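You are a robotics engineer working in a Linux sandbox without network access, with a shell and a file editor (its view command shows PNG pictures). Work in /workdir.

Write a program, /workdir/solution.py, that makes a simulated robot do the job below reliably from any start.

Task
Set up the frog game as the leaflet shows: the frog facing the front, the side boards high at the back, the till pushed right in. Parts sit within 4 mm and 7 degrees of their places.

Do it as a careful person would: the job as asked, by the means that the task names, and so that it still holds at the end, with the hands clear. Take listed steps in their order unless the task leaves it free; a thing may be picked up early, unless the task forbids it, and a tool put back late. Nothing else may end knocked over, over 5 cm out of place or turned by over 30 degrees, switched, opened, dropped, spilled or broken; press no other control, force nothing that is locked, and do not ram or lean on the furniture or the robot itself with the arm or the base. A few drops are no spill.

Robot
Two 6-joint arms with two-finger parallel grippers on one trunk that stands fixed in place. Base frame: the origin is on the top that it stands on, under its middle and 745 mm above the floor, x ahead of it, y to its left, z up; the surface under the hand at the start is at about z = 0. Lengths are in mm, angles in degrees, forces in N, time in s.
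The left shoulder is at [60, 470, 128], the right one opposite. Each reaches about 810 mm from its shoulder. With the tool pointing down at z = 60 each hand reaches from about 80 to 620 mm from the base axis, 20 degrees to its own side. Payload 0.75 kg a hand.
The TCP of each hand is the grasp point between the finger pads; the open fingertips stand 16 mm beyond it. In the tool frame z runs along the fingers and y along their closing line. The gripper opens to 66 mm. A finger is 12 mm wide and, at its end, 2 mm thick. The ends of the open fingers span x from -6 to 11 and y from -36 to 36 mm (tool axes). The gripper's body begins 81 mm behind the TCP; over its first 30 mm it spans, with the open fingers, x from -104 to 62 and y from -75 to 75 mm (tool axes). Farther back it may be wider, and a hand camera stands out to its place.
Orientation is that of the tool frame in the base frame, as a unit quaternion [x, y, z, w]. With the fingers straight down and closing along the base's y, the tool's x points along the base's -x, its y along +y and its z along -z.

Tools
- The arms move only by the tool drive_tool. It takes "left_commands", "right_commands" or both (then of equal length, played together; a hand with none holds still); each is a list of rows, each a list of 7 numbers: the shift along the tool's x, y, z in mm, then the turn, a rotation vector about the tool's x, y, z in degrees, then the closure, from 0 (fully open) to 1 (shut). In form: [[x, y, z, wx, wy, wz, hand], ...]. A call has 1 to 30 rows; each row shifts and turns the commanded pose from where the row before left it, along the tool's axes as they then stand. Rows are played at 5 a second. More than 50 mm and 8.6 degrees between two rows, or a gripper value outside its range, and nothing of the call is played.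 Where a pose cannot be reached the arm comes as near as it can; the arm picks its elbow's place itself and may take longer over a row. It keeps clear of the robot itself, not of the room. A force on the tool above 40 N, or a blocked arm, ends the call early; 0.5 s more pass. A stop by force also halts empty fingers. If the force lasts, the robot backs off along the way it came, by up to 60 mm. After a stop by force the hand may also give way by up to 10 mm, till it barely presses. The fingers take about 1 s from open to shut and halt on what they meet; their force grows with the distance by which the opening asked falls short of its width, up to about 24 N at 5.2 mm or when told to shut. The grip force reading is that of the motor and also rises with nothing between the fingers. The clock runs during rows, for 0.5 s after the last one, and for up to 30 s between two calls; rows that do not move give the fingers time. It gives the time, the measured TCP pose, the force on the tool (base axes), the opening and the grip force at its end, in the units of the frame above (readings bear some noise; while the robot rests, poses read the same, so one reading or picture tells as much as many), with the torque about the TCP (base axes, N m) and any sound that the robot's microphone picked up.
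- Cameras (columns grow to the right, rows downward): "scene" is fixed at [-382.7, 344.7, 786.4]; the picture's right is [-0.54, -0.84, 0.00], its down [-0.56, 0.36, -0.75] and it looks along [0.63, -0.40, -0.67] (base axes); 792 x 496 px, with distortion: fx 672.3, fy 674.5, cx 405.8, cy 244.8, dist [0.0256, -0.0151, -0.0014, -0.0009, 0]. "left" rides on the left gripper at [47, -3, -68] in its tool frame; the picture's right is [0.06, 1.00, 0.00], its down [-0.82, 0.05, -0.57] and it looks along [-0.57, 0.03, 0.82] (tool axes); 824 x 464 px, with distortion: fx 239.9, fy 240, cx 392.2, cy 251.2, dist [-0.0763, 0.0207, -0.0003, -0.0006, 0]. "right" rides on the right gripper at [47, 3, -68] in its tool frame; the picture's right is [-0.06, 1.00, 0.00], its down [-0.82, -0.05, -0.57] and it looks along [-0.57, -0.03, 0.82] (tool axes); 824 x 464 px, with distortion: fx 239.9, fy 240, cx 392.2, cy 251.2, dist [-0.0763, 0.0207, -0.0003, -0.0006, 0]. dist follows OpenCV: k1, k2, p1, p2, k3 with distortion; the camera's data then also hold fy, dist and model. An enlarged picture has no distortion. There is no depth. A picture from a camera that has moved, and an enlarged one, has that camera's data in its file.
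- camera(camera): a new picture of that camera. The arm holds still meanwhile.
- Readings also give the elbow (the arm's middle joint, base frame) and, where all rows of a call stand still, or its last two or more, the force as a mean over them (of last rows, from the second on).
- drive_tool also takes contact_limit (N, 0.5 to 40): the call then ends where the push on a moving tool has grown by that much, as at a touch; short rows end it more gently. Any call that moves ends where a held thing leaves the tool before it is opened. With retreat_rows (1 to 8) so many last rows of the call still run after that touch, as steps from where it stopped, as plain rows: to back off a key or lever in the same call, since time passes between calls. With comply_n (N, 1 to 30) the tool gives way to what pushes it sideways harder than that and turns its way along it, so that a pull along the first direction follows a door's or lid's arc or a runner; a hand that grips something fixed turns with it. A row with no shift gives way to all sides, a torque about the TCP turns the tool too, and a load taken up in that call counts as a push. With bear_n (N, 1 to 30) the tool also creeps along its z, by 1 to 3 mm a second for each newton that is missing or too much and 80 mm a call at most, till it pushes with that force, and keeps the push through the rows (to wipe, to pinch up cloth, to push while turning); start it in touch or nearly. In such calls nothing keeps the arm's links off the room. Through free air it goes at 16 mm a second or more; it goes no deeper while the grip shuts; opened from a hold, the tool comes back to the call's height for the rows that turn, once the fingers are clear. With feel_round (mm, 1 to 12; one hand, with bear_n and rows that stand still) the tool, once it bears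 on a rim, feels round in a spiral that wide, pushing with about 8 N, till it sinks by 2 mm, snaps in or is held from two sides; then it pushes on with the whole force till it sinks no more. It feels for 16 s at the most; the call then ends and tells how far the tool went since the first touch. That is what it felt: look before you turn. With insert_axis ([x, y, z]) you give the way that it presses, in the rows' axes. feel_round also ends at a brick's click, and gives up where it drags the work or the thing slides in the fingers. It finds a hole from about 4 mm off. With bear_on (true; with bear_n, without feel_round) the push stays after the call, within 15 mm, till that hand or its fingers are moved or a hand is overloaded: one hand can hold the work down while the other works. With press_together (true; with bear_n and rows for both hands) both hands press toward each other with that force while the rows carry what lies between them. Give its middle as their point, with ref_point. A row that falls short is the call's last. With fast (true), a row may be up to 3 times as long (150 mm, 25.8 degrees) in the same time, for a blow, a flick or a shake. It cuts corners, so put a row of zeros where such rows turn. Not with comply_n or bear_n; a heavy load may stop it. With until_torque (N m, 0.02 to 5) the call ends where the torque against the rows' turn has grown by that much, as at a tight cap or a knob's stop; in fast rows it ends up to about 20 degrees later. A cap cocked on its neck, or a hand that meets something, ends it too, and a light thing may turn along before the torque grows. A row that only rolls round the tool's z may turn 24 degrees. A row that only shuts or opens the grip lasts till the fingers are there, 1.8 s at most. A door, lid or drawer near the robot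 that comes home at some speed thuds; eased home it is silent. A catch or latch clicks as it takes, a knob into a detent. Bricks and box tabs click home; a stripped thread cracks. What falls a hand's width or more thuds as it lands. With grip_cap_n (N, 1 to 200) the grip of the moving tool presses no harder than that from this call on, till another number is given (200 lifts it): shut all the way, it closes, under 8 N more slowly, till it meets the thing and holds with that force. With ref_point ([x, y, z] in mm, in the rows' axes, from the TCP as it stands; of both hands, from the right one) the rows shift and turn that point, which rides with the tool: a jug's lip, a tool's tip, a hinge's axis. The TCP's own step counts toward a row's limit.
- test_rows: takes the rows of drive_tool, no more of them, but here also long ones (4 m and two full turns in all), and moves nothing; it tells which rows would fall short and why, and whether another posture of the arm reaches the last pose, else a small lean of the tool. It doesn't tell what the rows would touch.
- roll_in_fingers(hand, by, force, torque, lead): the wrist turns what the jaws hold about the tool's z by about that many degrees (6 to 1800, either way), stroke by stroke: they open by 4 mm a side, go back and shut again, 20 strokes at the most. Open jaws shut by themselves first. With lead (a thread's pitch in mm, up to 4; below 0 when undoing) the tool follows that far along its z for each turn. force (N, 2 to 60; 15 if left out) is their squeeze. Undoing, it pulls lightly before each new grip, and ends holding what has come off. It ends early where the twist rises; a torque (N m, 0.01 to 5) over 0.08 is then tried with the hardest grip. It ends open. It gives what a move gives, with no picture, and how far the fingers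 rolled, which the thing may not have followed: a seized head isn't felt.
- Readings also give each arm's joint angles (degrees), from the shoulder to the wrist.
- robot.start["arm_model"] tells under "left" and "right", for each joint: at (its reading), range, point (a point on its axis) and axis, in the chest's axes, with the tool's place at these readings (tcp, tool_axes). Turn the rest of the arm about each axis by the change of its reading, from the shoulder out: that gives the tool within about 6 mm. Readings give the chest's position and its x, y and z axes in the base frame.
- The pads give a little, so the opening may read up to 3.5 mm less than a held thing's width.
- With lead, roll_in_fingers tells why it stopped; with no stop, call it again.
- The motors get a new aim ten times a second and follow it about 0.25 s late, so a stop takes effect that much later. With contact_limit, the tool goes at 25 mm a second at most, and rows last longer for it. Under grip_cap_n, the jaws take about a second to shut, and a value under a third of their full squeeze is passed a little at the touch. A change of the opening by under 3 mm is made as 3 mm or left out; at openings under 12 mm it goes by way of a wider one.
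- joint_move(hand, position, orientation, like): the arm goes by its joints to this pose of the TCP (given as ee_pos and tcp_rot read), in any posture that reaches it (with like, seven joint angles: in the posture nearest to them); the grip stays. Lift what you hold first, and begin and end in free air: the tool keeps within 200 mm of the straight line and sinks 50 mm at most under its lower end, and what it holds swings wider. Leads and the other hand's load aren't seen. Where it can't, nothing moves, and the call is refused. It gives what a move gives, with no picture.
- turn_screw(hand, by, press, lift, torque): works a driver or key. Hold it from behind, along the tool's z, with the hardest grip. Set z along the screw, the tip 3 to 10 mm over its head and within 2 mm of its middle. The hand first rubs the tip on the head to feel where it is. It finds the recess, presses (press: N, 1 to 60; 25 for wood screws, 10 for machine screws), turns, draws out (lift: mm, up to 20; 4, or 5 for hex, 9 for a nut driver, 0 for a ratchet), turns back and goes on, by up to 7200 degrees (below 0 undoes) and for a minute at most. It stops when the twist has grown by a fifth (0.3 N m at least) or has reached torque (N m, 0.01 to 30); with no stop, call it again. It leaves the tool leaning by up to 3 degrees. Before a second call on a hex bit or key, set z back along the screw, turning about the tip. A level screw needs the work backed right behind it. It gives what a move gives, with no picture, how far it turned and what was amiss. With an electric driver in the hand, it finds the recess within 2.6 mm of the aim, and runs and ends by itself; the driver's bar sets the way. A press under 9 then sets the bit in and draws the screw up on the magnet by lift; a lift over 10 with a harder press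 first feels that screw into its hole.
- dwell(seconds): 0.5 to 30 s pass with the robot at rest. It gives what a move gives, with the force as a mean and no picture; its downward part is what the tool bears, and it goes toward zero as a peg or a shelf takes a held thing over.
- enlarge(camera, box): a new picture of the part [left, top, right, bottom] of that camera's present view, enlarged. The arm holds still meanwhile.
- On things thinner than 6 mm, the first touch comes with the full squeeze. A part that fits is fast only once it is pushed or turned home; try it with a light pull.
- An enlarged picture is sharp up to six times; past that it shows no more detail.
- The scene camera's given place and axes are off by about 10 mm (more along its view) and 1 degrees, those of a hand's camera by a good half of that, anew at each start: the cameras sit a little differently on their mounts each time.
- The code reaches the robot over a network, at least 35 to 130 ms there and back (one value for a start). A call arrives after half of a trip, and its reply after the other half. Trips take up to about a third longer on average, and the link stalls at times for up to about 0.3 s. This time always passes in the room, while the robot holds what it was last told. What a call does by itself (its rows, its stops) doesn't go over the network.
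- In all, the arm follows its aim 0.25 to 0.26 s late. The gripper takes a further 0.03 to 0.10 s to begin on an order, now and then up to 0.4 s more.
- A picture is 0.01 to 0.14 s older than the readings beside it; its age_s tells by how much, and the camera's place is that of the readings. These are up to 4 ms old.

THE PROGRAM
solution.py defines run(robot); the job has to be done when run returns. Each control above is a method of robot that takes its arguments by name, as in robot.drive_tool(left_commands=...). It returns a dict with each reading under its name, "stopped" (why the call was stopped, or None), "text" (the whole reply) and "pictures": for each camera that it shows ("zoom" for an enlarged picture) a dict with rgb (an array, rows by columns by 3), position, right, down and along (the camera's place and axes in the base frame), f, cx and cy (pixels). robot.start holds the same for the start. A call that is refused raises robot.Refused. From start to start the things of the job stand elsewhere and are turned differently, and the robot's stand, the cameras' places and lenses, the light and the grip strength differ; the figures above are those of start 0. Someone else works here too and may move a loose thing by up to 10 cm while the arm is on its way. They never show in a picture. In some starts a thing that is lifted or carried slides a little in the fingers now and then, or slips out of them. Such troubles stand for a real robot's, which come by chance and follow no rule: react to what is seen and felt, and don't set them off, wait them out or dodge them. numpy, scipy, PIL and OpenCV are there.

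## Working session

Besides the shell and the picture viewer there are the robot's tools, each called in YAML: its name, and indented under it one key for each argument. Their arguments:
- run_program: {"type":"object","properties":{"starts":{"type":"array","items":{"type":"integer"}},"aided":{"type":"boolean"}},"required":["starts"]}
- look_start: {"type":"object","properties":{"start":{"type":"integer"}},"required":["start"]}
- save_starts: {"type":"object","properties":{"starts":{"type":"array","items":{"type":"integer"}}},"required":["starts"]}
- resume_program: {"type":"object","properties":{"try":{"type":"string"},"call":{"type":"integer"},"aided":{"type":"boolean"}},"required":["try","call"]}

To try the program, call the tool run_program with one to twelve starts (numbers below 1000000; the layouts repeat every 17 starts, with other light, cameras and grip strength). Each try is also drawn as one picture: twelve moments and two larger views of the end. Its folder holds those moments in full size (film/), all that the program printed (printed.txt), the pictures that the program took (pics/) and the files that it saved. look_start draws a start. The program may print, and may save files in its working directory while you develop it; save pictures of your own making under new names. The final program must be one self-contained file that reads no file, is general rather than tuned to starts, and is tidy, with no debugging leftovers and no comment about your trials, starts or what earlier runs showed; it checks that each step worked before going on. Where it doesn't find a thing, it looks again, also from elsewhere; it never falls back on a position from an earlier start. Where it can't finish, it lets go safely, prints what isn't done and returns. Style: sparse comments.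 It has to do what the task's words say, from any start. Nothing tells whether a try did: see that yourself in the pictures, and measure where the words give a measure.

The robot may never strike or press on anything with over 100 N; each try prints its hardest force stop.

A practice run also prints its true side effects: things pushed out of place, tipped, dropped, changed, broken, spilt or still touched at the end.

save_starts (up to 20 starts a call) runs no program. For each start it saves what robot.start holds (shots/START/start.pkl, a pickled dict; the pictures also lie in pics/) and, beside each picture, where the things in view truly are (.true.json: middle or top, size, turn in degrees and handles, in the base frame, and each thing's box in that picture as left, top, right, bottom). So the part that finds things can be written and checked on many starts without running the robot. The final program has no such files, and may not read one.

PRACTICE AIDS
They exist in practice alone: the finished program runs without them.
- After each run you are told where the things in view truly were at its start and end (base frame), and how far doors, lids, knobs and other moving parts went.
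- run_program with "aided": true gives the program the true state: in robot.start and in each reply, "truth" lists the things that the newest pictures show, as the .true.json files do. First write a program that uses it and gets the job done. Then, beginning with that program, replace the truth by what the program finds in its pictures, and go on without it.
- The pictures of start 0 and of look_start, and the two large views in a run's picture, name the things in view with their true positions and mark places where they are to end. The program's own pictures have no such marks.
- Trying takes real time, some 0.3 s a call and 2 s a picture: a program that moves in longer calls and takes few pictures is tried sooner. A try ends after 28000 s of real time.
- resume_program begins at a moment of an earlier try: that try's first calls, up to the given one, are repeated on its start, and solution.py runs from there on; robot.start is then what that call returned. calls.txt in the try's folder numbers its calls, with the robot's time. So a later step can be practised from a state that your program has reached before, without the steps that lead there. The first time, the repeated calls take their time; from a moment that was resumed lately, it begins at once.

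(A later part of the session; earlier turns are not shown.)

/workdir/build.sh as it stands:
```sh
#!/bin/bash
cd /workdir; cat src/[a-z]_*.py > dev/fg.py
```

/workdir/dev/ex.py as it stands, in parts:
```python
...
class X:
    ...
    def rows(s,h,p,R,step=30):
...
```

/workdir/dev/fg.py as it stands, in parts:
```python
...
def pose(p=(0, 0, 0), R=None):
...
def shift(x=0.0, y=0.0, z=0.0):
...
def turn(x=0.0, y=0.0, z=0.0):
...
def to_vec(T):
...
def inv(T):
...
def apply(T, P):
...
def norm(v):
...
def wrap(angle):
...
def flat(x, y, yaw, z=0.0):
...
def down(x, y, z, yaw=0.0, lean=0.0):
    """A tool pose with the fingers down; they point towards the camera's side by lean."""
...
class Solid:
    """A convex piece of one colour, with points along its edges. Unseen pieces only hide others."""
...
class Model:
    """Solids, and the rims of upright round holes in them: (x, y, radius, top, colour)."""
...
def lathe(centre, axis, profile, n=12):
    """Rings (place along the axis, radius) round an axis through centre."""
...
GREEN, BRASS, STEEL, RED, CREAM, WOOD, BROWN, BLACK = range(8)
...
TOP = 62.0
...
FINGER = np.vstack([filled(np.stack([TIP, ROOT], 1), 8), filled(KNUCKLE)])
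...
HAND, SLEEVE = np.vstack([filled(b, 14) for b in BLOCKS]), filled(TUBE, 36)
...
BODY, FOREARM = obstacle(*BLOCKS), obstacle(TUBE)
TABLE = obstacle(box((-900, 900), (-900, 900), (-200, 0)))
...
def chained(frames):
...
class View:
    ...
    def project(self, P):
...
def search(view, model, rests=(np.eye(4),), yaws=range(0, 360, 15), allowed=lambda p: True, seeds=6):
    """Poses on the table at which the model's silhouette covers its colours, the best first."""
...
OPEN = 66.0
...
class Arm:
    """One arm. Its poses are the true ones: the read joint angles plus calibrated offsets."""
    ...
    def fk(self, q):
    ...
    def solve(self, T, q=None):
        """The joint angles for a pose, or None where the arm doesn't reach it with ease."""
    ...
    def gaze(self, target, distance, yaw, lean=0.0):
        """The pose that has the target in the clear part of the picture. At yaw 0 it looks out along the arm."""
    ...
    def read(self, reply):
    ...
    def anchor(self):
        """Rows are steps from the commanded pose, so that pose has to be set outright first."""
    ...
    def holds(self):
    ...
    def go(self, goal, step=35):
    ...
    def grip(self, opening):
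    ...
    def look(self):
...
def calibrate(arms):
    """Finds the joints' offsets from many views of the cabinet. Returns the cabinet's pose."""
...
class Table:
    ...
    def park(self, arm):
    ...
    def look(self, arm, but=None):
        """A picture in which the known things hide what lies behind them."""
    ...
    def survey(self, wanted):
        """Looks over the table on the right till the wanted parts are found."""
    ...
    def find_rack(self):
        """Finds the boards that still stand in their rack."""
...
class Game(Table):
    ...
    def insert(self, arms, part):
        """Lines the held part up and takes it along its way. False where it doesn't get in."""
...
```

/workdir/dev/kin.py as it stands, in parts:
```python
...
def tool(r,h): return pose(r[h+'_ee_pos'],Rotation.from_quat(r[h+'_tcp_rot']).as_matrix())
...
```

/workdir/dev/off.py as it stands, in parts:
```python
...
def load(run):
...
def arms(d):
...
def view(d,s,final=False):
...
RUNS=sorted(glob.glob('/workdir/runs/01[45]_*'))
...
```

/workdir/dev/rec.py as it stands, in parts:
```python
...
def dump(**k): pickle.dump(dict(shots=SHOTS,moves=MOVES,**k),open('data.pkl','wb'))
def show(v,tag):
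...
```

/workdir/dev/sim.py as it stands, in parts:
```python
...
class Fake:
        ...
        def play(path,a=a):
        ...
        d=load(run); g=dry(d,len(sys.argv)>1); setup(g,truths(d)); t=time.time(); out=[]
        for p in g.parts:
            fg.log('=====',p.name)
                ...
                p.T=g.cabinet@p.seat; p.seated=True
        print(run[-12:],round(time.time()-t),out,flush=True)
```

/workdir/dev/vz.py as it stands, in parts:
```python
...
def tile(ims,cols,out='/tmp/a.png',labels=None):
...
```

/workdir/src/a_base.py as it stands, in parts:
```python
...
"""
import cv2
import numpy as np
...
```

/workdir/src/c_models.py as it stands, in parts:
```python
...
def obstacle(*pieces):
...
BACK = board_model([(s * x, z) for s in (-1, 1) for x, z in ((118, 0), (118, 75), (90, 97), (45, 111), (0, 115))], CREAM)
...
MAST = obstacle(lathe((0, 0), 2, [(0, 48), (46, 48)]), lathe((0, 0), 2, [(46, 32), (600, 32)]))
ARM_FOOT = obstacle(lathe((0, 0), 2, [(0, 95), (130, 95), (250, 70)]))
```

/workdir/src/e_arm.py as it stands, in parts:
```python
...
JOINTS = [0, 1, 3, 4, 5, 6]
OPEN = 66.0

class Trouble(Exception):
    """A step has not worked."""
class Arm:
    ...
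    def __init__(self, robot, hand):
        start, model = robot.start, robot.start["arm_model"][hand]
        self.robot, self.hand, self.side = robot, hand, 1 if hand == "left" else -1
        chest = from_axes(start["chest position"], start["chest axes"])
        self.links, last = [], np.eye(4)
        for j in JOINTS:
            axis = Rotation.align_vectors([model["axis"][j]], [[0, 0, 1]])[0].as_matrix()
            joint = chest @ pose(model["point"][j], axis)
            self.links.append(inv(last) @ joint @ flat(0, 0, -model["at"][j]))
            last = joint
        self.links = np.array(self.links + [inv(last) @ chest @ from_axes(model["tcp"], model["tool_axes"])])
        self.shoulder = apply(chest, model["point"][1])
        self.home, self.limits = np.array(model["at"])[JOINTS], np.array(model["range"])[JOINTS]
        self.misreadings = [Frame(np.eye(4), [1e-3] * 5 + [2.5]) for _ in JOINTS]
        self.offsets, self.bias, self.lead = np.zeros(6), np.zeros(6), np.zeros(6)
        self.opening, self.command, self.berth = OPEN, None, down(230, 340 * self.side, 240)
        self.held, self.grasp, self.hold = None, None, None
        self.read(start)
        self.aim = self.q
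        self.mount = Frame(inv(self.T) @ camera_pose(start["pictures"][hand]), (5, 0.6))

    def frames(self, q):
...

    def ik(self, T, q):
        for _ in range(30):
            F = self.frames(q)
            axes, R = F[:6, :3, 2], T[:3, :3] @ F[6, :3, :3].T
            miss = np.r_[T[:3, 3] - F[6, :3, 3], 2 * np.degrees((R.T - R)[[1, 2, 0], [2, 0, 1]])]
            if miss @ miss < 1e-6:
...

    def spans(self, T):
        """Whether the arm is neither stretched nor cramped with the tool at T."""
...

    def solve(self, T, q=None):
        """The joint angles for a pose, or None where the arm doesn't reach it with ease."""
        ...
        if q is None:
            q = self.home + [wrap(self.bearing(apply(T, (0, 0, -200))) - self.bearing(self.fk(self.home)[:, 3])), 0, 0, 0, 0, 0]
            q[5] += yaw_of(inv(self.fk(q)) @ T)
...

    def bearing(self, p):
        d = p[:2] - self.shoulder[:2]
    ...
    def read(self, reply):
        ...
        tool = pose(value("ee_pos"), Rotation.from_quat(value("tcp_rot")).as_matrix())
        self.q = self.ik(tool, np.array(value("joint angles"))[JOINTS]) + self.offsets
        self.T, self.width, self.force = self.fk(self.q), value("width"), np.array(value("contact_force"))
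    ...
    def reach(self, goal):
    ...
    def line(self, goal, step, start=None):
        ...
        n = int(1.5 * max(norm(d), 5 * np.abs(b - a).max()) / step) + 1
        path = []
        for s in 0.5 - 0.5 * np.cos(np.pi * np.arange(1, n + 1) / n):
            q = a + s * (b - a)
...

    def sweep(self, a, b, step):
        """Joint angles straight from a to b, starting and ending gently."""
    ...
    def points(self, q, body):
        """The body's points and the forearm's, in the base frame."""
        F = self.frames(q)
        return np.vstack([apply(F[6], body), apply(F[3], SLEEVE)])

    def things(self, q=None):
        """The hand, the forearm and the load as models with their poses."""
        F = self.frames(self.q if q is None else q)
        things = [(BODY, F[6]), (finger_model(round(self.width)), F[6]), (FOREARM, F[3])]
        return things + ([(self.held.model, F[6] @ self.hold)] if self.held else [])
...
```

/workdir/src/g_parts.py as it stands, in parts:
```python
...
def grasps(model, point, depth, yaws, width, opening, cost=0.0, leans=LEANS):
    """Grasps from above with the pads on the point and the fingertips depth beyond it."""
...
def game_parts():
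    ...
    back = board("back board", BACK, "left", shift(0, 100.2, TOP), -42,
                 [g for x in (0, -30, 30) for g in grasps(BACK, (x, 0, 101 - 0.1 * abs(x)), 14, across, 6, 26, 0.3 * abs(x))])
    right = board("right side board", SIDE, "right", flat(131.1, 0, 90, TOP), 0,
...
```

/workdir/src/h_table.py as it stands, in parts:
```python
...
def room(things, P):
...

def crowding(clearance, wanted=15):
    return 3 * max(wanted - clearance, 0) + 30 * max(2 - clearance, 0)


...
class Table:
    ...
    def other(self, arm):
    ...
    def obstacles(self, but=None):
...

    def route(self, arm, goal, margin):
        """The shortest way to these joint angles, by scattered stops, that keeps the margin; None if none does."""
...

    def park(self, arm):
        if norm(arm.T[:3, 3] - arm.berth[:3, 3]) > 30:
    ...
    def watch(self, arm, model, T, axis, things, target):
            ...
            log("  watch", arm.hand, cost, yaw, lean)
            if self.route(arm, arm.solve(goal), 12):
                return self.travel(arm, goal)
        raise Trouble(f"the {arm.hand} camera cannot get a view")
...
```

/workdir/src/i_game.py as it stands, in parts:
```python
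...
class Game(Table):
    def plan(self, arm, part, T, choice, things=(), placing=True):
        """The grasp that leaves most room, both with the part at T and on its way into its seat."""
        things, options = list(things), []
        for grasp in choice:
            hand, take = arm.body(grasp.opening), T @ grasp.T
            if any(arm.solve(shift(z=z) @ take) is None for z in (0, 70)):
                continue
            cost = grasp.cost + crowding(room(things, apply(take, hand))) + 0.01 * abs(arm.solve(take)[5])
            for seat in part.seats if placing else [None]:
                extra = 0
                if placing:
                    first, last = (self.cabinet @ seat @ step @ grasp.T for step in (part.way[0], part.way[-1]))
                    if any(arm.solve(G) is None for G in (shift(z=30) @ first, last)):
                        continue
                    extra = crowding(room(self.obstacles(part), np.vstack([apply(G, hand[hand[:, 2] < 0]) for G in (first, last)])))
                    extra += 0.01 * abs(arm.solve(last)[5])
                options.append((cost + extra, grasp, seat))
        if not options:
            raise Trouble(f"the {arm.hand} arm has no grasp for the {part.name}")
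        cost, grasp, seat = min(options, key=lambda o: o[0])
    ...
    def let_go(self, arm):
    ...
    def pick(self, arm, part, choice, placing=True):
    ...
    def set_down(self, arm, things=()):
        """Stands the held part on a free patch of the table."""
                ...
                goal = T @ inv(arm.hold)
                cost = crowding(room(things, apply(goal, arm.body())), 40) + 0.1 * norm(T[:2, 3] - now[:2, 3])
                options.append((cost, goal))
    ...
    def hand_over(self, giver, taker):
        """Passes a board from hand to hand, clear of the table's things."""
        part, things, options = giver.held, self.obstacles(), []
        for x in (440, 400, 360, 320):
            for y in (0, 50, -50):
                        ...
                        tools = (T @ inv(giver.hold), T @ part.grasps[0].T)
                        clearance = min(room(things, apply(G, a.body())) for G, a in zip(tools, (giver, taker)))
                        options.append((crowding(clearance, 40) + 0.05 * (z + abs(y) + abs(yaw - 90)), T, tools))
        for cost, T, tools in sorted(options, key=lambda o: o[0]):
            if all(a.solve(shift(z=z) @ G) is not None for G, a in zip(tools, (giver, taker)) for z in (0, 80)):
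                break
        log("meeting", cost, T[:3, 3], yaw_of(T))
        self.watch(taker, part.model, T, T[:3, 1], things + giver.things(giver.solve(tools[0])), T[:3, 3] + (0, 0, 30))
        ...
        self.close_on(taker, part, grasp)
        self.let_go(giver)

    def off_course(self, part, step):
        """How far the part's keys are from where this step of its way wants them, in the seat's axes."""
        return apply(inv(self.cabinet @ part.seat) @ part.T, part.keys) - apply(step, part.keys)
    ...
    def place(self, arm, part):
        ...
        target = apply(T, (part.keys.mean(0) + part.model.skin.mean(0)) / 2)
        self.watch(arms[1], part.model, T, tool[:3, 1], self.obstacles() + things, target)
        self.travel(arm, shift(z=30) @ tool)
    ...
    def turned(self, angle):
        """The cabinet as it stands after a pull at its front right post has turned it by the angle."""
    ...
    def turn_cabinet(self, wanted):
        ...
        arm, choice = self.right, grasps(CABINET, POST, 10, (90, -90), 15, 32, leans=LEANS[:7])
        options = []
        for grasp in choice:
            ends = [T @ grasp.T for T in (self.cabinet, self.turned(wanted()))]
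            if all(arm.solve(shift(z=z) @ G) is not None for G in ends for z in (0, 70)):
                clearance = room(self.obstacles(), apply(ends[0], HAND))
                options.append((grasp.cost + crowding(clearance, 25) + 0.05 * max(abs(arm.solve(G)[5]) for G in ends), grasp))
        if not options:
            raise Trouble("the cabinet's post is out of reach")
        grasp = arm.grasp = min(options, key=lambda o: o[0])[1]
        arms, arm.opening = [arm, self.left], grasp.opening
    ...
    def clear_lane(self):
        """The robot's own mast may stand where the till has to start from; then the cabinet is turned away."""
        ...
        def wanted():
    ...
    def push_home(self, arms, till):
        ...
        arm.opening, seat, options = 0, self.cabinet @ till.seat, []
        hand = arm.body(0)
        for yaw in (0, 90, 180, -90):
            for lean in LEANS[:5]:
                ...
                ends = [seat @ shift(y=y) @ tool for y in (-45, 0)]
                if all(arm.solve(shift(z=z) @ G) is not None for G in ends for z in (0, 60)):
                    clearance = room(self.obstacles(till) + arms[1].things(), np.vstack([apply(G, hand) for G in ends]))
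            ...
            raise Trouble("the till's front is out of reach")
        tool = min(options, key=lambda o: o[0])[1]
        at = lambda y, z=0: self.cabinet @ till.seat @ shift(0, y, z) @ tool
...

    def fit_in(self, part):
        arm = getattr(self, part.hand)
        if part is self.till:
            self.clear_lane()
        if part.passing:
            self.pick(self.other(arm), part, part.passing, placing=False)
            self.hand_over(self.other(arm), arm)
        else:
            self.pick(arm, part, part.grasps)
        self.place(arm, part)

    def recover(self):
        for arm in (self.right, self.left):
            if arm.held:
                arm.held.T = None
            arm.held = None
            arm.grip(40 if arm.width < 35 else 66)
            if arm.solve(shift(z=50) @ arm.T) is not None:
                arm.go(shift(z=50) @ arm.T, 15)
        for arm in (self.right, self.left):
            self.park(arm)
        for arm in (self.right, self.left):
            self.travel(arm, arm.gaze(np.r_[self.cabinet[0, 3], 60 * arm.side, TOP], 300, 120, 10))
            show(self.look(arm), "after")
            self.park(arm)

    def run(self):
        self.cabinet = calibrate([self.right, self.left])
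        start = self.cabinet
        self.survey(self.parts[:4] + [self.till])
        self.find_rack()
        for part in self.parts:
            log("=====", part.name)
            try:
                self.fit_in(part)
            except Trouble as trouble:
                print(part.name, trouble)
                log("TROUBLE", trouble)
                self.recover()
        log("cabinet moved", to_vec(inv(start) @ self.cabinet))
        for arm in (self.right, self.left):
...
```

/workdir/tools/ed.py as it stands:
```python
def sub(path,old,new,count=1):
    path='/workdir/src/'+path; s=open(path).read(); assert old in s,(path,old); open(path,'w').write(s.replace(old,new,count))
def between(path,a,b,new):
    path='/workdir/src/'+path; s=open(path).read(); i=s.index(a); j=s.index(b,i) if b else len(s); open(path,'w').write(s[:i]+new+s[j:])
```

```bash
cd /workdir/dev; cat > /tmp/x6.py <<'E'
import sys; sys.path.insert(0,'/workdir/dev')
from off import *
M=Model([Solid(lathe((0,0),2,[(0,95),(130,95),(250,70)],24),BLACK,creases=True)],[(0,0,r,z,BLACK) for r,z in ((95,0),(95,20),(60,80),(60,130))])
best=[]
for run in glob.glob('/workdir/runs/020_*')+RUNS[:6]:
    d=load(run)
    for s in d['shots']:
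        C=s['T']@s['mount']; y=-470 if s['hand']=='right' else 470
        p=apply(inv(C),(60,y,60))
        if p[2]>100 and abs(p[0]/p[2])<1.0 and -0.7<p[1]/p[2]<-0.05: best.append((p[2],d,s,y))
best.sort(key=lambda b:b[0]); ims=[]
for _,d,s,y in best[:12:3]:
    v=view(d,s); im=np.clip(v.rgb*1.8,0,255).astype(np.uint8).copy()
    for r,z,c in ((100,0,(255,0,0)),(100,20,(255,128,0)),(60,80,(0,255,0)),(60,130,(0,255,255))):
        a=np.linspace(0,6.3,60); P=np.c_[60+r*np.cos(a),y+r*np.sin(a),z+0*a]
        for u in v.project(apply(inv(chained(v.chain)),P)): cv2.circle(im,tuple(np.int32(u).tolist()),1,c,-1)
    ims.append(im)
tile(ims,2)
E
python /tmp/x6.py
```

```text
(no output)
```

View /tmp/a.png

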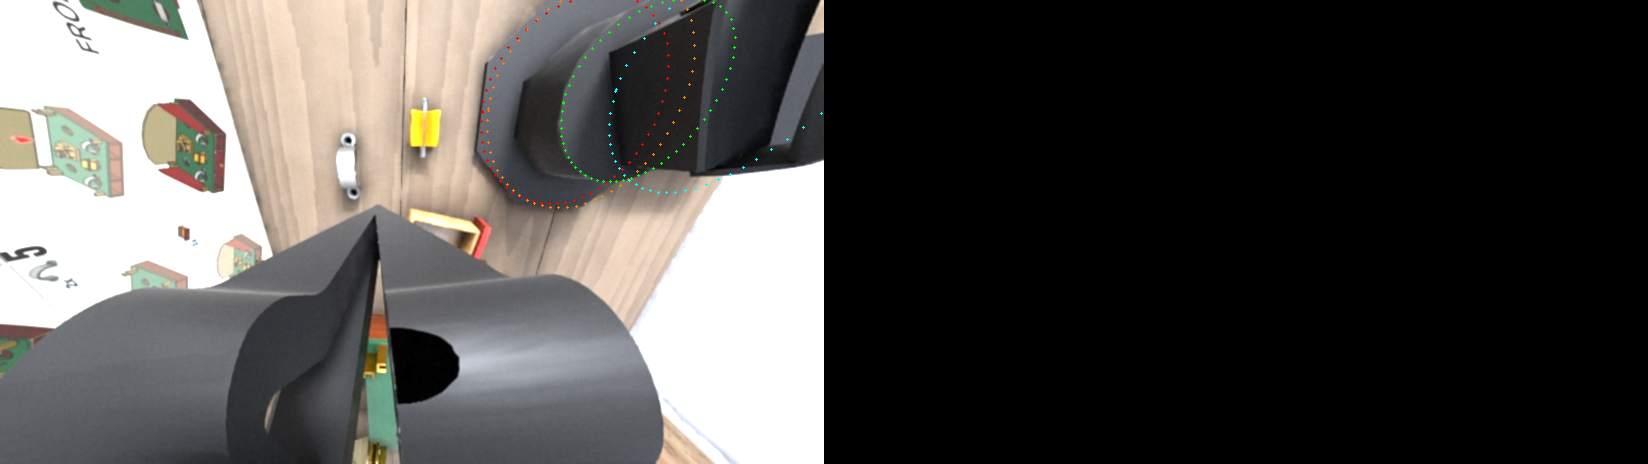

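```bash
cd /workdir; cat > dev/t_base.py <<'E'
from vz import *
import fg,re
fg.log=lambda *a:None
def run(robot):
    a=Arm(robot,'right'); a.anchor(); a.go(a.berth); out=[]; f=open('log.txt','w')
    for opening in (26,):
      a.grip(opening)
      for bearing in (80,10):
        for z in (35,100):
          for yaw in (0,45,90,135,180):
            for lean in (-25,0,25):
                P=lambda r,z=z: shift(60,-470)@flat(0,0,bearing)@down(r,0,z,yaw,lean)
                if a.solve(P(280)) is None: continue
                T=a.command; rows=[]
                path=[a.fk(q) for q in np.linspace(a.aim,a.solve(P(280)),7)[1:]]+[P(r) for r in range(240,70,-8)]
                for G in path:
                    rows.append(to_vec(inv(T)@G).tolist()+[1-opening/66]); T=G
                t=robot.test_rows(right_commands=rows)['text']
                print(bearing,z,yaw,lean,t[:400],file=f); out.append((bearing,z,yaw,lean,t))
    pickle.dump(out,open('out.pkl','wb'))
E
cat > solution.py <<'E'
import sys; sys.path.insert(0,'/workdir/dev')
from t_base import run
E
```

```text
(no output)
```

run_program:
  starts: [0]
  aided: true

```text
start 0: the program ran to its end; ended at 12 s after 51 calls; force stops 0; side effects: none; picture: runs/021_start0/film.png
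truly, at the start (base frame, mm): frog game cabinet middle [198.0, -11.0, 48.0], turned -83.0 degrees; arched back board middle [277.0, 202.0, 66.0], turned 3.0 degrees; sloping side board middle [273.0, 286.0, 46.0], turned 3.0 degrees; little bridge middle [305.0, -323.0, 19.0], turned -124.0 degrees; sloping side board middle [275.0, 244.0, 46.0], turned 3.0 degrees; little bridge middle [325.0, -454.0, 19.0], turned -64.0 degrees; brass frog middle [340.0, -219.0, 29.0], turned -60.0 degrees; paddle wheel middle [270.0, -449.0, 15.0], turned -2.0 degrees; token till middle [80.0, -266.0, 21.0], turned -128.0 degrees; board rest middle [275.0, 244.0, 12.0], turned -87.0 degrees; game leaflet middle [518.0, -433.0, 133.0], turned -86.0 degrees
truly, at the end (base frame, mm): frog game cabinet middle [198.0, -11.0, 48.0], turned -83.0 degrees; arched back board middle [277.0, 202.0, 66.0], turned 3.0 degrees; sloping side board middle [273.0, 286.0, 46.0], turned 3.0 degrees; little bridge middle [305.0, -323.0, 19.0], turned -124.0 degrees; sloping side board middle [275.0, 244.0, 46.0], turned 3.0 degrees; little bridge middle [325.0, -454.0, 19.0], turned -64.0 degrees; brass frog middle [340.0, -219.0, 29.0], turned -60.0 degrees; paddle wheel middle [270.0, -449.0, 15.0], turned -2.0 degrees; token till middle [80.0, -266.0, 21.0], turned -128.0 degrees; board rest middle [275.0, 244.0, 12.0], turned -87.0 degrees; game leaflet middle [518.0, -433.0, 133.0], turned -86.0 degrees
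```

```bash
cd /workdir; cat > solution.py <<'E'
import sys; sys.path.insert(0,'/workdir/dev')
from rec import main as run
E
head -4 runs/021_start0/log.txt | cut -c1-420
```

```text
80 35 0 -25 right hand would fall short: row 13, 14, 15, 16, 17, 18, 19, 20, 21, 22, 23, 24, 25, 26, 27, 28 (row 13: the arm would meet the robot's body; short by 6.0 mm and 0.0 degrees; no clear posture reaches the last pose from here)
80 35 0 0 right hand would fall short: row 21, 22, 23, 24, 25, 26, 27, 28 (row 21: the arm would meet the robot's body; short by 9.0 mm and 0.0 degrees; no clear posture reaches the last pose from here)
80 35 0 25 right hand would fall short: row 23, 24, 25, 26, 27, 28 (row 23: the arm would meet the robot's body; short by 9.0 mm and 0.0 degrees; no clear posture reaches the last pose from here)
80 35 45 -25 right hand would fall short: row 17, 18, 19, 20, 21, 22, 23, 24, 25, 26, 27, 28 (row 17: the arm would meet the robot's body; short by 10.0 mm and 0.0 degrees; no clear posture reaches the last pose from here)
```

```bash
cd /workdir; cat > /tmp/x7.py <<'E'
import sys; sys.path.insert(0,'/workdir/dev')
from off import *
import re
out=pickle.load(open('/workdir/runs/021_start0/out.pkl','rb'))
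body=np.vstack([HAND]+[(FINGER+(0,13,0))*(1,s,1) for s in (-1,1)])
res={}
for b,z,yaw,lean,t in out:
    m=re.search(r'\(row (\d+): ([^;]*); short by ([\d.]+)',t)
    if not m: print(b,z,yaw,lean,t[:80]); continue
    k=int(m[1]); r=240-8*(k-7)+float(m[3])*0.7
    P=apply(down(r,0,z,yaw,lean),body); rad=norm(P[:,:2]); i=rad.argmin()
    low=P[:,2]<135
    res.setdefault((z,yaw,lean),[]).append(f'r{r:.0f} min{rad[i]:.0f}@z{P[i,2]:.0f} low{rad[low].min():.0f} {m[2][-10:]}')
for k,v in res.items(): print(k,' | '.join(v))
E
python /tmp/x7.py
```

```text
(35, 0, -25) r196 min72@z220 low96 bot's body | r199 min74@z220 low99 bot's body
(35, 0, 0) r134 min71@z103 low71 bot's body | r139 min75@z103 low75 bot's body
(35, 0, 25) r118 min85@z115 low85 bot's body | r125 min92@z115 low92 bot's body
(35, 45, -25) r167 min69@z121 low69 bot's body | r172 min74@z121 low74 bot's body
(35, 45, 0) r152 min91@z128 low91 bot's body | r158 min97@z128 low97 bot's body
(35, 45, 25) r139 min101@z115 low101 bot's body | r141 min104@z115 low104 bot's body
(35, 90, -25) r142 min68@z118 low68 bot's body | r148 min75@z118 low75 bot's body
(35, 90, 0) r146 min71@z116 low71 bot's body | r150 min75@z116 low75 bot's body
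(35, 90, 25) r147 min73@z118 low73 bot's body | r150 min77@z118 low77 bot's body
(35, 135, -25) r132 min80@z168 low99 bot's body | r134 min81@z168 low100 bot's body
(35, 135, 0) r146 min78@z168 low78 bot's body | r150 min81@z168 low81 bot's body
(35, 135, 25) r196 min97@z121 low97 bot's body | r191 min93@z121 low93 bot's body
(100, 0, -25) r111 min2@z251 low29 bot's body | r116 min1@z262 low34 bot's body
(100, 0, 0) r116 min52@z168 low99 bot's body | r118 min55@z168 low102 bot's body
(100, 0, 25) r119 min86@z180 low106 bot's body | r117 min84@z180 low103 bot's body
(100, 45, -25) r122 min25@z186 low59 bot's body | r124 min26@z186 low60 bot's body
(100, 45, 0) r123 min66@z181 low87 bot's body | r126 min69@z193 low91 bot's body
(100, 45, 25) r124 min86@z180 low100 bot's body | r124 min87@z180 low101 bot's body
(100, 90, -25) r119 min46@z183 low78 bot's body | r125 min52@z183 low84 bot's body
(100, 90, 0) r118 min43@z181 low84 bot's body | r124 min49@z181 low90 bot's body
(100, 90, 25) r117 min44@z183 low73 bot's body | r123 min50@z183 low78 bot's body
(100, 135, -25) r118 min66@z233 low94 bot's body | r119 min67@z233 low96 bot's body
(100, 135, 0) r111 min54@z233 low74 bot's body | r118 min59@z233 low81 bot's body
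(100, 135, 25) r120 min22@z186 low54 bot's body | r118 min21@z186 low52 bot's body
```

```bash
cd /workdir; PYTHONPATH=tools python - <<'E'
from ed import *
sub('c_models.py','ARM_FOOT = obstacle(lathe((0, 0), 2, [(0, 95), (130, 95), (250, 70)]))','ARM_FOOT = obstacle(lathe((0, 0), 2, [(0, 107), (22, 107)]), lathe((0, 0), 2, [(0, 82), (135, 82), (190, 50)]))')
between('e_arm.py','    def spans(self','    def solve(self','''    def stretch(self, T):
        return norm(apply(T, WRIST) - self.shoulder)

    def spans(self, T):
        """Whether the arm is neither stretched nor cramped with the tool at T."""
        return self.stretch(T) < 598 and norm((apply(T, [WRIST, (0, 0, 0)]) - self.shoulder)[:, :2]).min() > 120

''')
sub('e_arm.py','apply(T, (0, 0, -200))','apply(T, WRIST)')
sub('e_arm.py','OPEN = 66.0','OPEN, WRIST = 66.0, (0, 0, -200)')
sub('h_table.py','''def crowding(clearance, wanted=15):
    return 3 * max(wanted - clearance, 0) + 30 * max(2 - clearance, 0)
''','''def crowding(things, P, wanted=15):
    """A cost that grows as the points come near things."""
    gaps = np.array([room([thing], P) for thing in things])
    return (2 * np.maximum(wanted - gaps, 0) + 30 * np.maximum(2 - gaps, 0)).sum()
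''')
sub('e_arm.py','''    def bearing(self''','''    def strain(self, poses):
        """A cost that grows as any of the poses comes near the arm's limits; inf beyond them."""
        angles = [self.solve(T) for T in poses]
        if any(q is None for q in angles):
            return np.inf
        roll = max(abs(q[5]) for q in angles)
        return 0.01 * roll + max(roll - 160, 0) + 0.7 * max(max(map(self.stretch, poses)) - 572, 0)

    def bearing(self''')
G='i_game.py'
between(G,'        things, options = list(things), []','        if not options:','''        things, options = list(things), []
        for grasp in choice:
            hand, take = arm.body(grasp.opening), T @ grasp.T
            cost = grasp.cost + arm.strain([take, shift(z=70) @ take])
            if cost == np.inf:
                continue
            cost += crowding(things, apply(take, hand))
            for seat in part.seats if placing else [None]:
                extra = 0
                if placing:
                    way = [self.cabinet @ seat @ step @ grasp.T for step in part.way]
                    extra = arm.strain([shift(z=30) @ way[0], way[0], way[-1]])
                    if extra == np.inf:
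                        continue
                    extra += crowding(self.obstacles(part), np.vstack([apply(G, hand[hand[:, 2] < 0]) for G in (way[0], way[-1])]))
                options.append((cost + extra, grasp, seat))
''')
sub(G,'crowding(room(things, apply(goal, arm.body())), 40)','crowding(things, apply(goal, arm.body()), 40)')
sub(G,'''                        clearance = min(room(things, apply(G, a.body())) for G, a in zip(tools, (giver, taker)))
                        options.append((crowding(clearance, 40) + 0.05 * (z + abs(y) + abs(yaw - 90)), T, tools))
        for cost, T, tools in sorted(options, key=lambda o: o[0]):
            if all(a.solve(shift(z=z) @ G) is not None for G, a in zip(tools, (giver, taker)) for z in (0, 80)):
                break
''','''                        cost = sum(crowding(things, apply(G, a.body()), 45) + a.strain([G, shift(z=70) @ G])
                                   for G, a in zip(tools, (giver, taker)))
                        options.append((cost + 0.05 * (z + abs(y) + abs(yaw - 90)), T, tools))
        cost, T, tools = min(options, key=lambda o: o[0])
''')
between(G,'        options = []\n        for grasp in choice:\n            ends','        grasp = arm.grasp = min','''        options = []
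        for grasp in choice:
            ends = [T @ grasp.T for T in (self.cabinet, self.turned(wanted()))]
            cost = grasp.cost + arm.strain([shift(z=z) @ G for G in ends for z in (0, 70)])
            options.append((cost + crowding(self.obstacles(), apply(ends[0], HAND), 25), grasp))
''')
between(G,'                if all(arm.solve(shift(z=z) @ G) is not None for G in ends for z in (0, 60)):','        tool = min(options','''                cost = arm.strain([shift(z=z) @ G for G in ends for z in (0, 60)])
                options.append((cost + crowding(things, np.vstack([apply(G, hand) for G in ends]), 25), tool))
''')
sub(G,'        hand = arm.body(0)\n','        hand, things = arm.body(0), self.obstacles(till) + arms[1].things()\n')
sub('g_parts.py','''[g for x in (0, -30, 30) for g in grasps(BACK, (x, 0, 101 - 0.1 * abs(x)), 14, across, 6, 26, 0.3 * abs(x))])''','''[g for x, z in ((0, 101), (30, 98), (-30, 98), (55, 94), (-55, 94))
                  for g in grasps(BACK, (x, 0, z), 14, across, 6, 26, 0.25 * abs(x))])''')
E
./build.sh; cd dev; sed -i 's/^        print(run\[-12:\],round(time.time()-t),out,flush=True)/        print(run[-12:],round(time.time()-t),PL,out,flush=True)/; s/^        for p in g.parts:$/        PL=[]; lg=fg.log; fg.log=lambda *a:(lg(*a),PL.append(round(a[2 if a[0]=="plan" else 1])) if a[0] in ("plan","meeting") else 0)\n        for p in g.parts:/' sim.py; timeout 570 python sim.py 2>&1 | cut -c1-300
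```

```text
s/014_start1 14 [1, 7, 4, 28, 5, 19, 52, 26, 1, 27] []
015_start108 14 [2, 10, 7, 1, 5, 19, 51, 26, 1, 0, 27] []
015_start126 14 [22, 7, 4, 1, 11, 19, 51, 26, 1, 33] []
015_start144 16 [378, 7, 0, 1, 22, 19, 13, 24, 1, 1, 30] ['right side board: the right arm has no free way @place:1384>travel:1072']
015_start162 16 [1, 7, 6, 1, 8, 19, 8, 21, 1, 0, 30] []
/015_start17 15 [10, 7, 4, 1, 5, 19, 13, 25, 1, 22] ['right side board: the right arm has no free way @place:1384>travel:1072']
015_start180 17 [6, 9, 1, 1, 11, 19, 13, 25, 1, 0, 27] ['back board: the left arm does not reach @place:1386><genexpr>:1386>insert:1369>go:789>line:774>reach:769', 'right side board: the right arm has no free way @place:1384>travel:1072']
015_start198 15 [436, 7, 1, 244, 8, 19, 52, 26, 1, 27] []
015_start216 16 [1, 6, 3, 8, 4, 19, 13, 25, 1, 0, 27] ['right side board: the right arm has no free way @place:1384>travel:1072']
/015_start36 13 [4, 9, 1, 1, 6, 19, 51, 26, 1, 30] []
/015_start54 14 [7, 7, 4, 0, 14, 19, 13, 24, 1, 22] ['back board: the left arm does not reach @place:1388>let_go:1287>go:789>line:774>reach:769']
/015_start72 16 [7, 7, 1, 1, 11, 19, 13, 24, 1, 0, 30] ['back board: the left arm does not reach @place:1386><genexpr>:1386>insert:1362>approach:794>reach:769', 'right side board: the right arm has no free way @place:1384>travel:1072']
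/015_start90 16 [2, 6, 1, 10, 8, 19, 14, 25, 1, 47] ['right side board: the right arm has no free way @place:1384>travel:1072']
```

```bash
cd /workdir; PYTHONPATH=tools python - <<'E'
from ed import *
A='e_arm.py'
between(A,'    def ik(self','    def stretch','''    def ik(self, T):
        """Sets joint after joint: three bring the wrist to its place and three turn the tool."""
        q, wrist = self.home.copy(), apply(T, WRIST) - self.shoulder
        for joint in (0, 2, 1, 3, 4, 5) * 2:
            F = self.frames(q)
            have, want = apply(F[6], WRIST) - self.shoulder, wrist
            if joint == 2:
                upper, fore = norm(F[2, :3, 3] - self.shoulder), norm(F[2, :3, 3] - self.shoulder - have)
                bend = lambda v: np.arccos(np.clip((v @ v - upper ** 2 - fore ** 2) / (2 * upper * fore), -1, 1))
                q[2] += np.degrees(bend(want) - bend(have))
                continue
            if joint == 3:
                have, want = F[4, :3, 2], np.cross(F[3, :3, 2], T[:3, 2])
            elif joint > 3:
                have, want = (G[:3, 2 if joint == 4 else 0] for G in (F[6], T))
            (a, b, _), (c, d, _) = have @ F[joint, :3, :3], want @ F[joint, :3, :3]
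            q[joint] = wrap(q[joint] + np.degrees(np.arctan2(a * d - b * c, a * c + b * d)))
        return q

''')
between(A,'    def solve(self','    def strain','''    def solve(self, T):
        """The joint angles for a pose, or None where the arm doesn't reach it with ease."""
        if self.spans(T):
            q = self.ik(T)
            if q[4] > 15 and (np.abs(q - self.offsets - self.limits.mean(1)) < np.ptp(self.limits, axis=1) / 2 - 4).all():
                return q

''')
sub(A,'self.ik(tool, np.array(value("joint angles"))[JOINTS])','self.ik(tool)')
between(A,'        path = []\n        for s in 0.5 - 0.5','    def sweep','''        shares = 0.5 - 0.5 * np.cos(np.pi * np.arange(1, n + 1) / n)
        return [self.ik(pose(p + s * d, self.fk(a + s * (b - a))[:3, :3])) for s in shares] + [b]

''')
H='h_table.py'
between(H,'    def route(self','    def park','''    def route(self, arm, goal, margins=(25, 25, 18, 14, 10, 10)):
        """The shortest free way to these joint angles by scattered stops, or None. Each round adds stops."""
        body, things = arm.body(), self.obstacles() + self.other(arm).things() + [(TABLE, np.eye(4))]
        clearance = lambda q: room(things, arm.points(q, body))
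        place = lambda q: np.r_[arm.fk(q)[:3, 3], 2 * q]
        ends = [(place(q), clearance(q)) for q in (arm.aim, goal)]
        free = lambda q: clearance(q) > min([margin] + [c - 2 + 0.3 * max(norm(place(q) - p) - 50, 0) for p, c in ends])
        random, stops, edges = np.random.default_rng(0), [arm.aim, goal], {}
        new = [shift(z=z) @ arm.fk(q) for q in stops for z in (40, 80, 130, 190)]
        for margin in margins if ends[1][1] > 2 else ():
            for q in random.dirichlet((0.7, 0.7, 0.3), 50) @ [arm.aim, goal, arm.reach(arm.berth)]:
                new.append(shift(*random.uniform((-90, -90, 0), (90, 90, 170))) @ arm.fk(q))
            for q in [arm.aim, goal] * 15:
                new.append(shift(*random.uniform((-70, -70, 0), (70, 70, 120))) @ arm.fk(q) @ turn(*random.normal(0, 12, 3)))
            stops, new = stops + [q for q in map(arm.solve, new) if q is not None and free(q)], []
            P = np.array([place(q) for q in stops])
            cost = (norm(P - P[:, None]) + 40) * (1 + bool(arm.held) * (P[:, 2] + P[:, 2:3]) / 400)
            for (i, j), ok in edges.items():
                cost[i, j] *= 1 if ok else np.inf
            for _ in range(250):
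                before, way = dijkstra(cost, indices=1, return_predecessors=True)[1], [0]
                while before[way[-1]] >= 0:
                    way.append(before[way[-1]])
                if way[-1] != 1:
                    break
                for i, j in set(zip(way, way[1:])) - set(edges):
                    between = np.linspace(stops[i], stops[j], int(norm(P[i] - P[j]) / 25) + 3)[1:-1]
                    edges[i, j] = edges[j, i] = all(map(free, random.permutation(between)))
                    if not edges[i, j]:
                        cost[i, j] = cost[j, i] = np.inf
                        break
                else:
                    log("  route", arm.hand, margin, [arm.fk(stops[k])[:3, 3].round() for k in way[1:]])
                    return [q for i, j in zip(way, way[1:]) for q in arm.sweep(stops[i], stops[j], 35)]

    def travel(self, arm, goal):
        path = self.route(arm, arm.reach(goal))
        if not path:
            raise Trouble(f"the {arm.hand} arm has no free way")
        arm.play(path)

''')
sub(H,'''            if self.route(arm, arm.solve(goal), 12):
                return self.travel(arm, goal)''','''            path = self.route(arm, arm.solve(goal))
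            if path:
                return arm.play(path)''')
E
./build.sh; cd dev; python - <<'E'
from off import *
d=load(RUNS[0]); A=arms(d)
for a in A.values():
    e=[]
    for q in np.random.uniform((-100,-60,35,-100,20,-160),(100,60,150,100,120,160),(300,6)):
        if a.spans(a.fk(q)) and apply(inv(a.frames(q)[0]),a.frames(q)[4,:3,3])[:2]@apply(inv(a.frames(a.home)[0]),a.frames(a.home)[4,:3,3])[:2]>0: e.append(to_vec(inv(a.fk(q))@a.fk(a.ik(a.fk(q)))))
    print(np.abs(e).max(0), np.abs(a.ik(a.fk(a.home))-a.home).max())
E
timeout 570 python sim.py 2>&1 | cut -c1-300
```

```text
[0.17 0.09 0.   0.02 0.05 0.  ] 0.03528607567497033
[0.18 0.1  0.   0.03 0.05 0.  ] 189.71915385298396
AttributeError: 'NoneType' object has no attribute 'radians'

The above exception was the direct cause of the following exception:

Traceback (most recent call last):
  File "/workdir/dev/sim.py", line 30, in <module>
    d=load(run); g=dry(d,len(sys.argv)>1); setup(g,truths(d)); t=time.time(); out=[]
                   ~~~^^^^^^^^^^^^^^^^^^^
  File "/workdir/dev/sim.py", line 14, in dry
    a.play=play; a.play([a.solve(a.berth)]); a.offsets=d['offsets'][a.hand] if 'offsets' in d else a.offsets
                 ~~~~~~^^^^^^^^^^^^^^^^^^^^
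  File "/workdir/dev/sim.py", line 13, in play
    a.T=a.fk(a.q); a.width=a.opening if a.opening or a.grasp is None else a.grasp.width
        ~~~~^^^^^
  File "/workdir/dev/fg.py", line 651, in fk
    return self.frames(q)[-1]
           ~~~~~~~~~~~^^^
  File "/workdir/dev/fg.py", line 643, in frames
    c, s = np.cos(np.radians(q)), np.sin(np.radians(q))
                  ~~~~~~~~~~^^^
TypeError: loop of ufunc does not support argument 0 of type NoneType which has no callable radians method
```

```bash
cd /workdir/dev; python - <<'E'
from off import *
d=load(RUNS[0]); A=arms(d)
for a in A.values():
    F=a.frames(a.home); print(a.hand,F[:,:3,2].round(2).tolist(), apply(inv(F[3]),F[4,:3,3]), apply(inv(F[6]),F[4,:3,3]))
E
```

```text
right [[0.0, 0.0, 1.0], [-0.79, 0.61, 0.0], [-0.79, 0.61, 0.0], [0.6, 0.78, 0.15], [-0.79, 0.61, 0.0], [-0.01, -0.01, -1.0], [-0.01, -0.01, -1.0]] [ -0.05  -0.05 100.04] [  -0.06    0.02 -199.82]
left [[0.0, -0.0, -1.0], [0.77, 0.63, 0.0], [0.77, 0.63, 0.0], [-0.63, 0.77, -0.07], [0.77, 0.63, 0.0], [0.01, -0.01, 1.0], [-0.01, 0.01, -1.0]] [   0.1    -0.02 -100.06] [  -0.15    0.06 -199.83]
```

```bash
cd /workdir; PYTHONPATH=tools python - <<'E'
from ed import *
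A='e_arm.py'
sub(A,'np.cross(F[3, :3, 2], T[:3, 2])','np.cross(F[4, :3, 3] - F[3, :3, 3], T[:3, 2])')
sub(A,'''        self.shoulder = apply(chest, model["point"][1])
''','''        self.shoulder, self.outward = apply(chest, model["point"][1]), turn(x=180 * (self.links[4, 2, 3] < 0))
''')
sub(A,'apply(F[3], SLEEVE)','apply(F[3] @ self.outward, SLEEVE)')
sub(A,'(FOREARM, F[3])','(FOREARM, F[3] @ self.outward)')
E
./build.sh; cd dev; timeout 570 python sim.py 2>&1 | cut -c1-300
```

```text
s/014_start1 13 [1, 7, 4, 28, 5, 19, 52, 26, 1, 27] []
015_start108 13 [2, 10, 7, 1, 5, 19, 51, 26, 1, 0, 27] []
015_start126 15 [22, 7, 4, 1, 8, 19, 51, 26, 1, 32] []
015_start144 34 [378, 7, 0, 1, 11, 19, 13, 24, 1, 1, 30] ['right side board: the right arm has no free way @place:1384>travel:1072']
015_start162 36 [1, 7, 6, 1, 8, 19, 8, 21, 1, 0, 30] ['right side board: the right arm has no free way @place:1384>travel:1072']
/015_start17 20 [10, 7, 4, 1, 5, 19, 13, 25, 1, 22] ['right side board: the right arm has no free way @place:1384>travel:1072']
015_start180 26 [6, 9, 1, 1, 7, 19, 13, 25, 1, 0, 27] ['right side board: the right arm has no free way @place:1384>travel:1072']
015_start198 22 [436, 7, 1, 244, 8, 19, 52, 26, 1, 27] []
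015_start216 34 [1, 6, 3, 8, 4, 19, 13, 25, 1, 0, 27] ['right side board: the right arm has no free way @place:1384>travel:1072']
/015_start36 19 [4, 9, 1, 1, 6, 19, 51, 26, 1, 30] []
/015_start54 19 [7, 7, 4, 0, 11, 19, 13, 24, 1, 22] ['right side board: the right arm has no free way @place:1384>travel:1072']
/015_start72 30 [7, 7, 1, 1, 8, 19, 13, 24, 1, 0, 30] ['right side board: the right arm has no free way @place:1384>travel:1072']
/015_start90 25 [2, 6, 1, 10, 7, 19, 14, 25, 1, 47] ['right side board: the right arm has no free way @place:1384>travel:1072']
```

```bash
cd /workdir; PYTHONPATH=tools python - <<'E'
from ed import *
G='i_game.py'
between(G,'        for x in (440, 400, 360, 320):','        cost, T, tools = min','''        for x, y, z, yaw in product((170, 210, 250, 290), (-40, 0, 40), (135, 160, 185, 210), (70, 90, 110)):
            T = flat(x, y, yaw, z)
            tools = (T @ inv(giver.hold), T @ part.grasps[0].T)
            cost = sum(a.strain([G, shift(z=70) @ G]) for G, a in zip(tools, (giver, taker)))
            if cost < np.inf:
                cost += sum(crowding(things, apply(G, a.body()), 35) for G, a in zip(tools, (giver, taker)))
            options.append((cost + 0.1 * z + 0.03 * (abs(y) + abs(yaw - 90)), T, tools))
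''')
sub('a_base.py','import cv2','from itertools import product\n\nimport cv2')
E
./build.sh; cd dev; timeout 570 python sim.py 2>&1 | cut -c1-300;  timeout 570 python sim.py /workdir/runs/015_start144 2>&1 | sed -n '/= right side/,/= left side/p' | grep -v 'approach\|lined\|^step\|released\|grasp off' | sed 's/array//g; s/  */ /g' | cut -c1-450
```

```text
s/014_start1 13 [1, 7, 4, 28, 5, 19, 19, 22, 1, 27] []
015_start108 16 [2, 10, 7, 1, 5, 19, 19, 21, 1, 0, 27] []
015_start126 13 [22, 7, 4, 1, 8, 19, 19, 21, 1, 32] []
015_start144 28 [378, 7, 0, 1, 11, 19, 19, 21, 1, 1, 30] ['right side board: the left camera cannot get a view @place:1383>watch:1107']
015_start162 27 [1, 7, 6, 1, 8, 19, 22, 21, 1, 0, 30] ['right side board: the left camera cannot get a view @place:1383>watch:1107']
/015_start17 11 [10, 7, 4, 1, 5, 19, 19, 21, 1, 22] ['right side board: the left camera cannot get a view @place:1383>watch:1107']
015_start180 20 [6, 9, 1, 1, 7, 19, 19, 21, 1, 0, 27] ['right side board: the left camera cannot get a view @place:1383>watch:1107']
015_start198 20 [436, 7, 1, 244, 8, 19, 19, 22, 1, 27] []
015_start216 25 [1, 6, 3, 8, 4, 19, 19, 22, 1, 0, 27] []
/015_start36 18 [4, 9, 1, 1, 6, 19, 19, 22, 1, 30] []
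/015_start54 12 [7, 7, 4, 0, 11, 19, 19, 21, 1, 22] []
/015_start72 25 [7, 7, 1, 1, 8, 19, 19, 21, 1, 0, 30] ['right side board: the left camera cannot get a view @place:1383>watch:1107']
/015_start90 17 [2, 6, 1, 10, 7, 19, 19, 22, 1, 47] ['right side board: the left camera cannot get a view @place:1383>watch:1107']
===== right side board
 route right 25 [([ 230., -340., 240.])]
plan right side board 18.7 [ 0. 15. 0.] 6
 route left 25 [([309., 21., 228.]), ([307., 196., 137.])]
meeting 19.1 [210. 0. 160.] 90.0
 watch right -89.3 -80 -50
 route right 25 [([326., -78., 290.])]
 route left 25 [([275., 111., 223.]), ([210., 68., 223.])]
plan right side board 21.3 [ 46.59 0. -173.87] 6
 route right 25 [([272., -57., 279.]), ([210., -41., 263.])]
 watch left -81.7 -20 -50
 watch left -75.0 0 -50
 watch left -69.1 -40 -50
 watch left -67.8 -40 -35
===== left side board
```

```bash
cd /workdir; PYTHONPATH=tools python - <<'E'
from ed import *
G='i_game.py'
sub(G,'''        self.let_go(giver)
''','''        self.let_go(giver)
        self.park(giver)
        self.travel(taker, shift(z=30) @ self.cabinet @ part.seat @ part.way[0] @ inv(taker.hold))
''')
sub(G,'self.obstacles() + things, target)','self.obstacles() + things + arm.things(), target)')
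E
./build.sh; cd dev; timeout 570 python sim.py 2>&1 | cut -c1-300
```

```text
s/014_start1 13 [1, 7, 4, 28, 5, 19, 19, 22, 1, 27] []
015_start108 14 [2, 10, 7, 1, 5, 19, 19, 21, 1, 0, 27] []
015_start126 13 [22, 7, 4, 1, 8, 19, 19, 21, 1, 32] []
015_start144 29 [378, 7, 0, 1, 11, 19, 19, 21, 1, 1, 30] []
015_start162 29 [1, 7, 6, 1, 8, 19, 22, 21, 1, 0, 30] []
/015_start17 13 [10, 7, 4, 1, 5, 19, 19, 21, 1, 22] []
015_start180 20 [6, 9, 1, 1, 7, 19, 19, 21, 1, 0, 27] []
015_start198 21 [436, 7, 1, 244, 8, 19, 19, 22, 1, 27] []
015_start216 27 [1, 6, 3, 8, 4, 19, 19, 22, 1, 0, 27] []
/015_start36 19 [4, 9, 1, 1, 6, 19, 19, 22, 1, 30] []
/015_start54 13 [7, 7, 4, 0, 11, 19, 19, 21, 1, 22] []
/015_start72 27 [7, 7, 1, 1, 8, 19, 19, 21, 1, 0, 30] []
/015_start90 19 [2, 6, 1, 10, 7, 19, 19, 22, 1, 47] []
```

```bash
cd /workdir; PYTHONPATH=tools python - <<'E'
from ed import *
G='i_game.py'
between(G,'    def fit_in(self',None,'''    def fit_in(self, part):
        arm = getattr(self, part.hand)
        giver = self.other(arm)
        if not arm.held:
            if part is self.till:
                self.clear_lane()
            if not part.passing:
                self.pick(arm, part, part.grasps)
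            else:
                if not giver.held:
                    self.pick(giver, part, part.passing, placing=False)
                self.hand_over(giver, arm)
        self.place(arm, part)

    def recover(self, part):
        arms = (self.right, self.left)
        for arm in arms:
            arm.read(arm.robot.dwell(seconds=1))
            if arm.held and not arm.holds():
                arm.held = None
        if not any(arm.held for arm in arms):
            part.T = None
        for arm in arms:
            if not arm.held:
                arm.grip(max(40, min(arm.width + 12, OPEN)))
            if arm.solve(shift(z=50) @ arm.T) is not None:
                arm.go(shift(z=50) @ arm.T, 15)
        for arm in arms:
            if not arm.held:
                self.park(arm)
        if part.T is None:
            for arm in arms:
                self.travel(arm, arm.gaze(np.r_[self.cabinet[0, 3], 60 * arm.side, TOP], 300, 120, 10))
                show(self.look(arm), "after")
                self.park(arm)

    def run(self):
        self.cabinet = calibrate([self.right, self.left])
        start = self.cabinet
        self.survey(self.parts[:4] + [self.till])
        self.find_rack()
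        for part in self.parts:
            for attempt in range(3):
                log("=====", part.name)
                try:
                    self.fit_in(part)
                    break
                except Trouble as trouble:
                    print(part.name, str(trouble)[:100])
                    log("TROUBLE", trouble)
                    try:
                        self.recover(part)
                    except Trouble as trouble:
                        log("TROUBLE2", trouble)
                    if "not found" in str(trouble if 0 else "") :
                        break
            for arm in (self.right, self.left):
                if arm.held:
                    self.set_down(arm)
        log("cabinet moved", to_vec(inv(start) @ self.cabinet))
        for arm in (self.right, self.left):
            self.park(arm)
''')
sub(G,'''                    if "not found" in str(trouble if 0 else "") :
                        break
''','')
E
./build.sh; cat solution.py
```

```text
import sys; sys.path.insert(0,'/workdir/dev')
from rec import main as run
```

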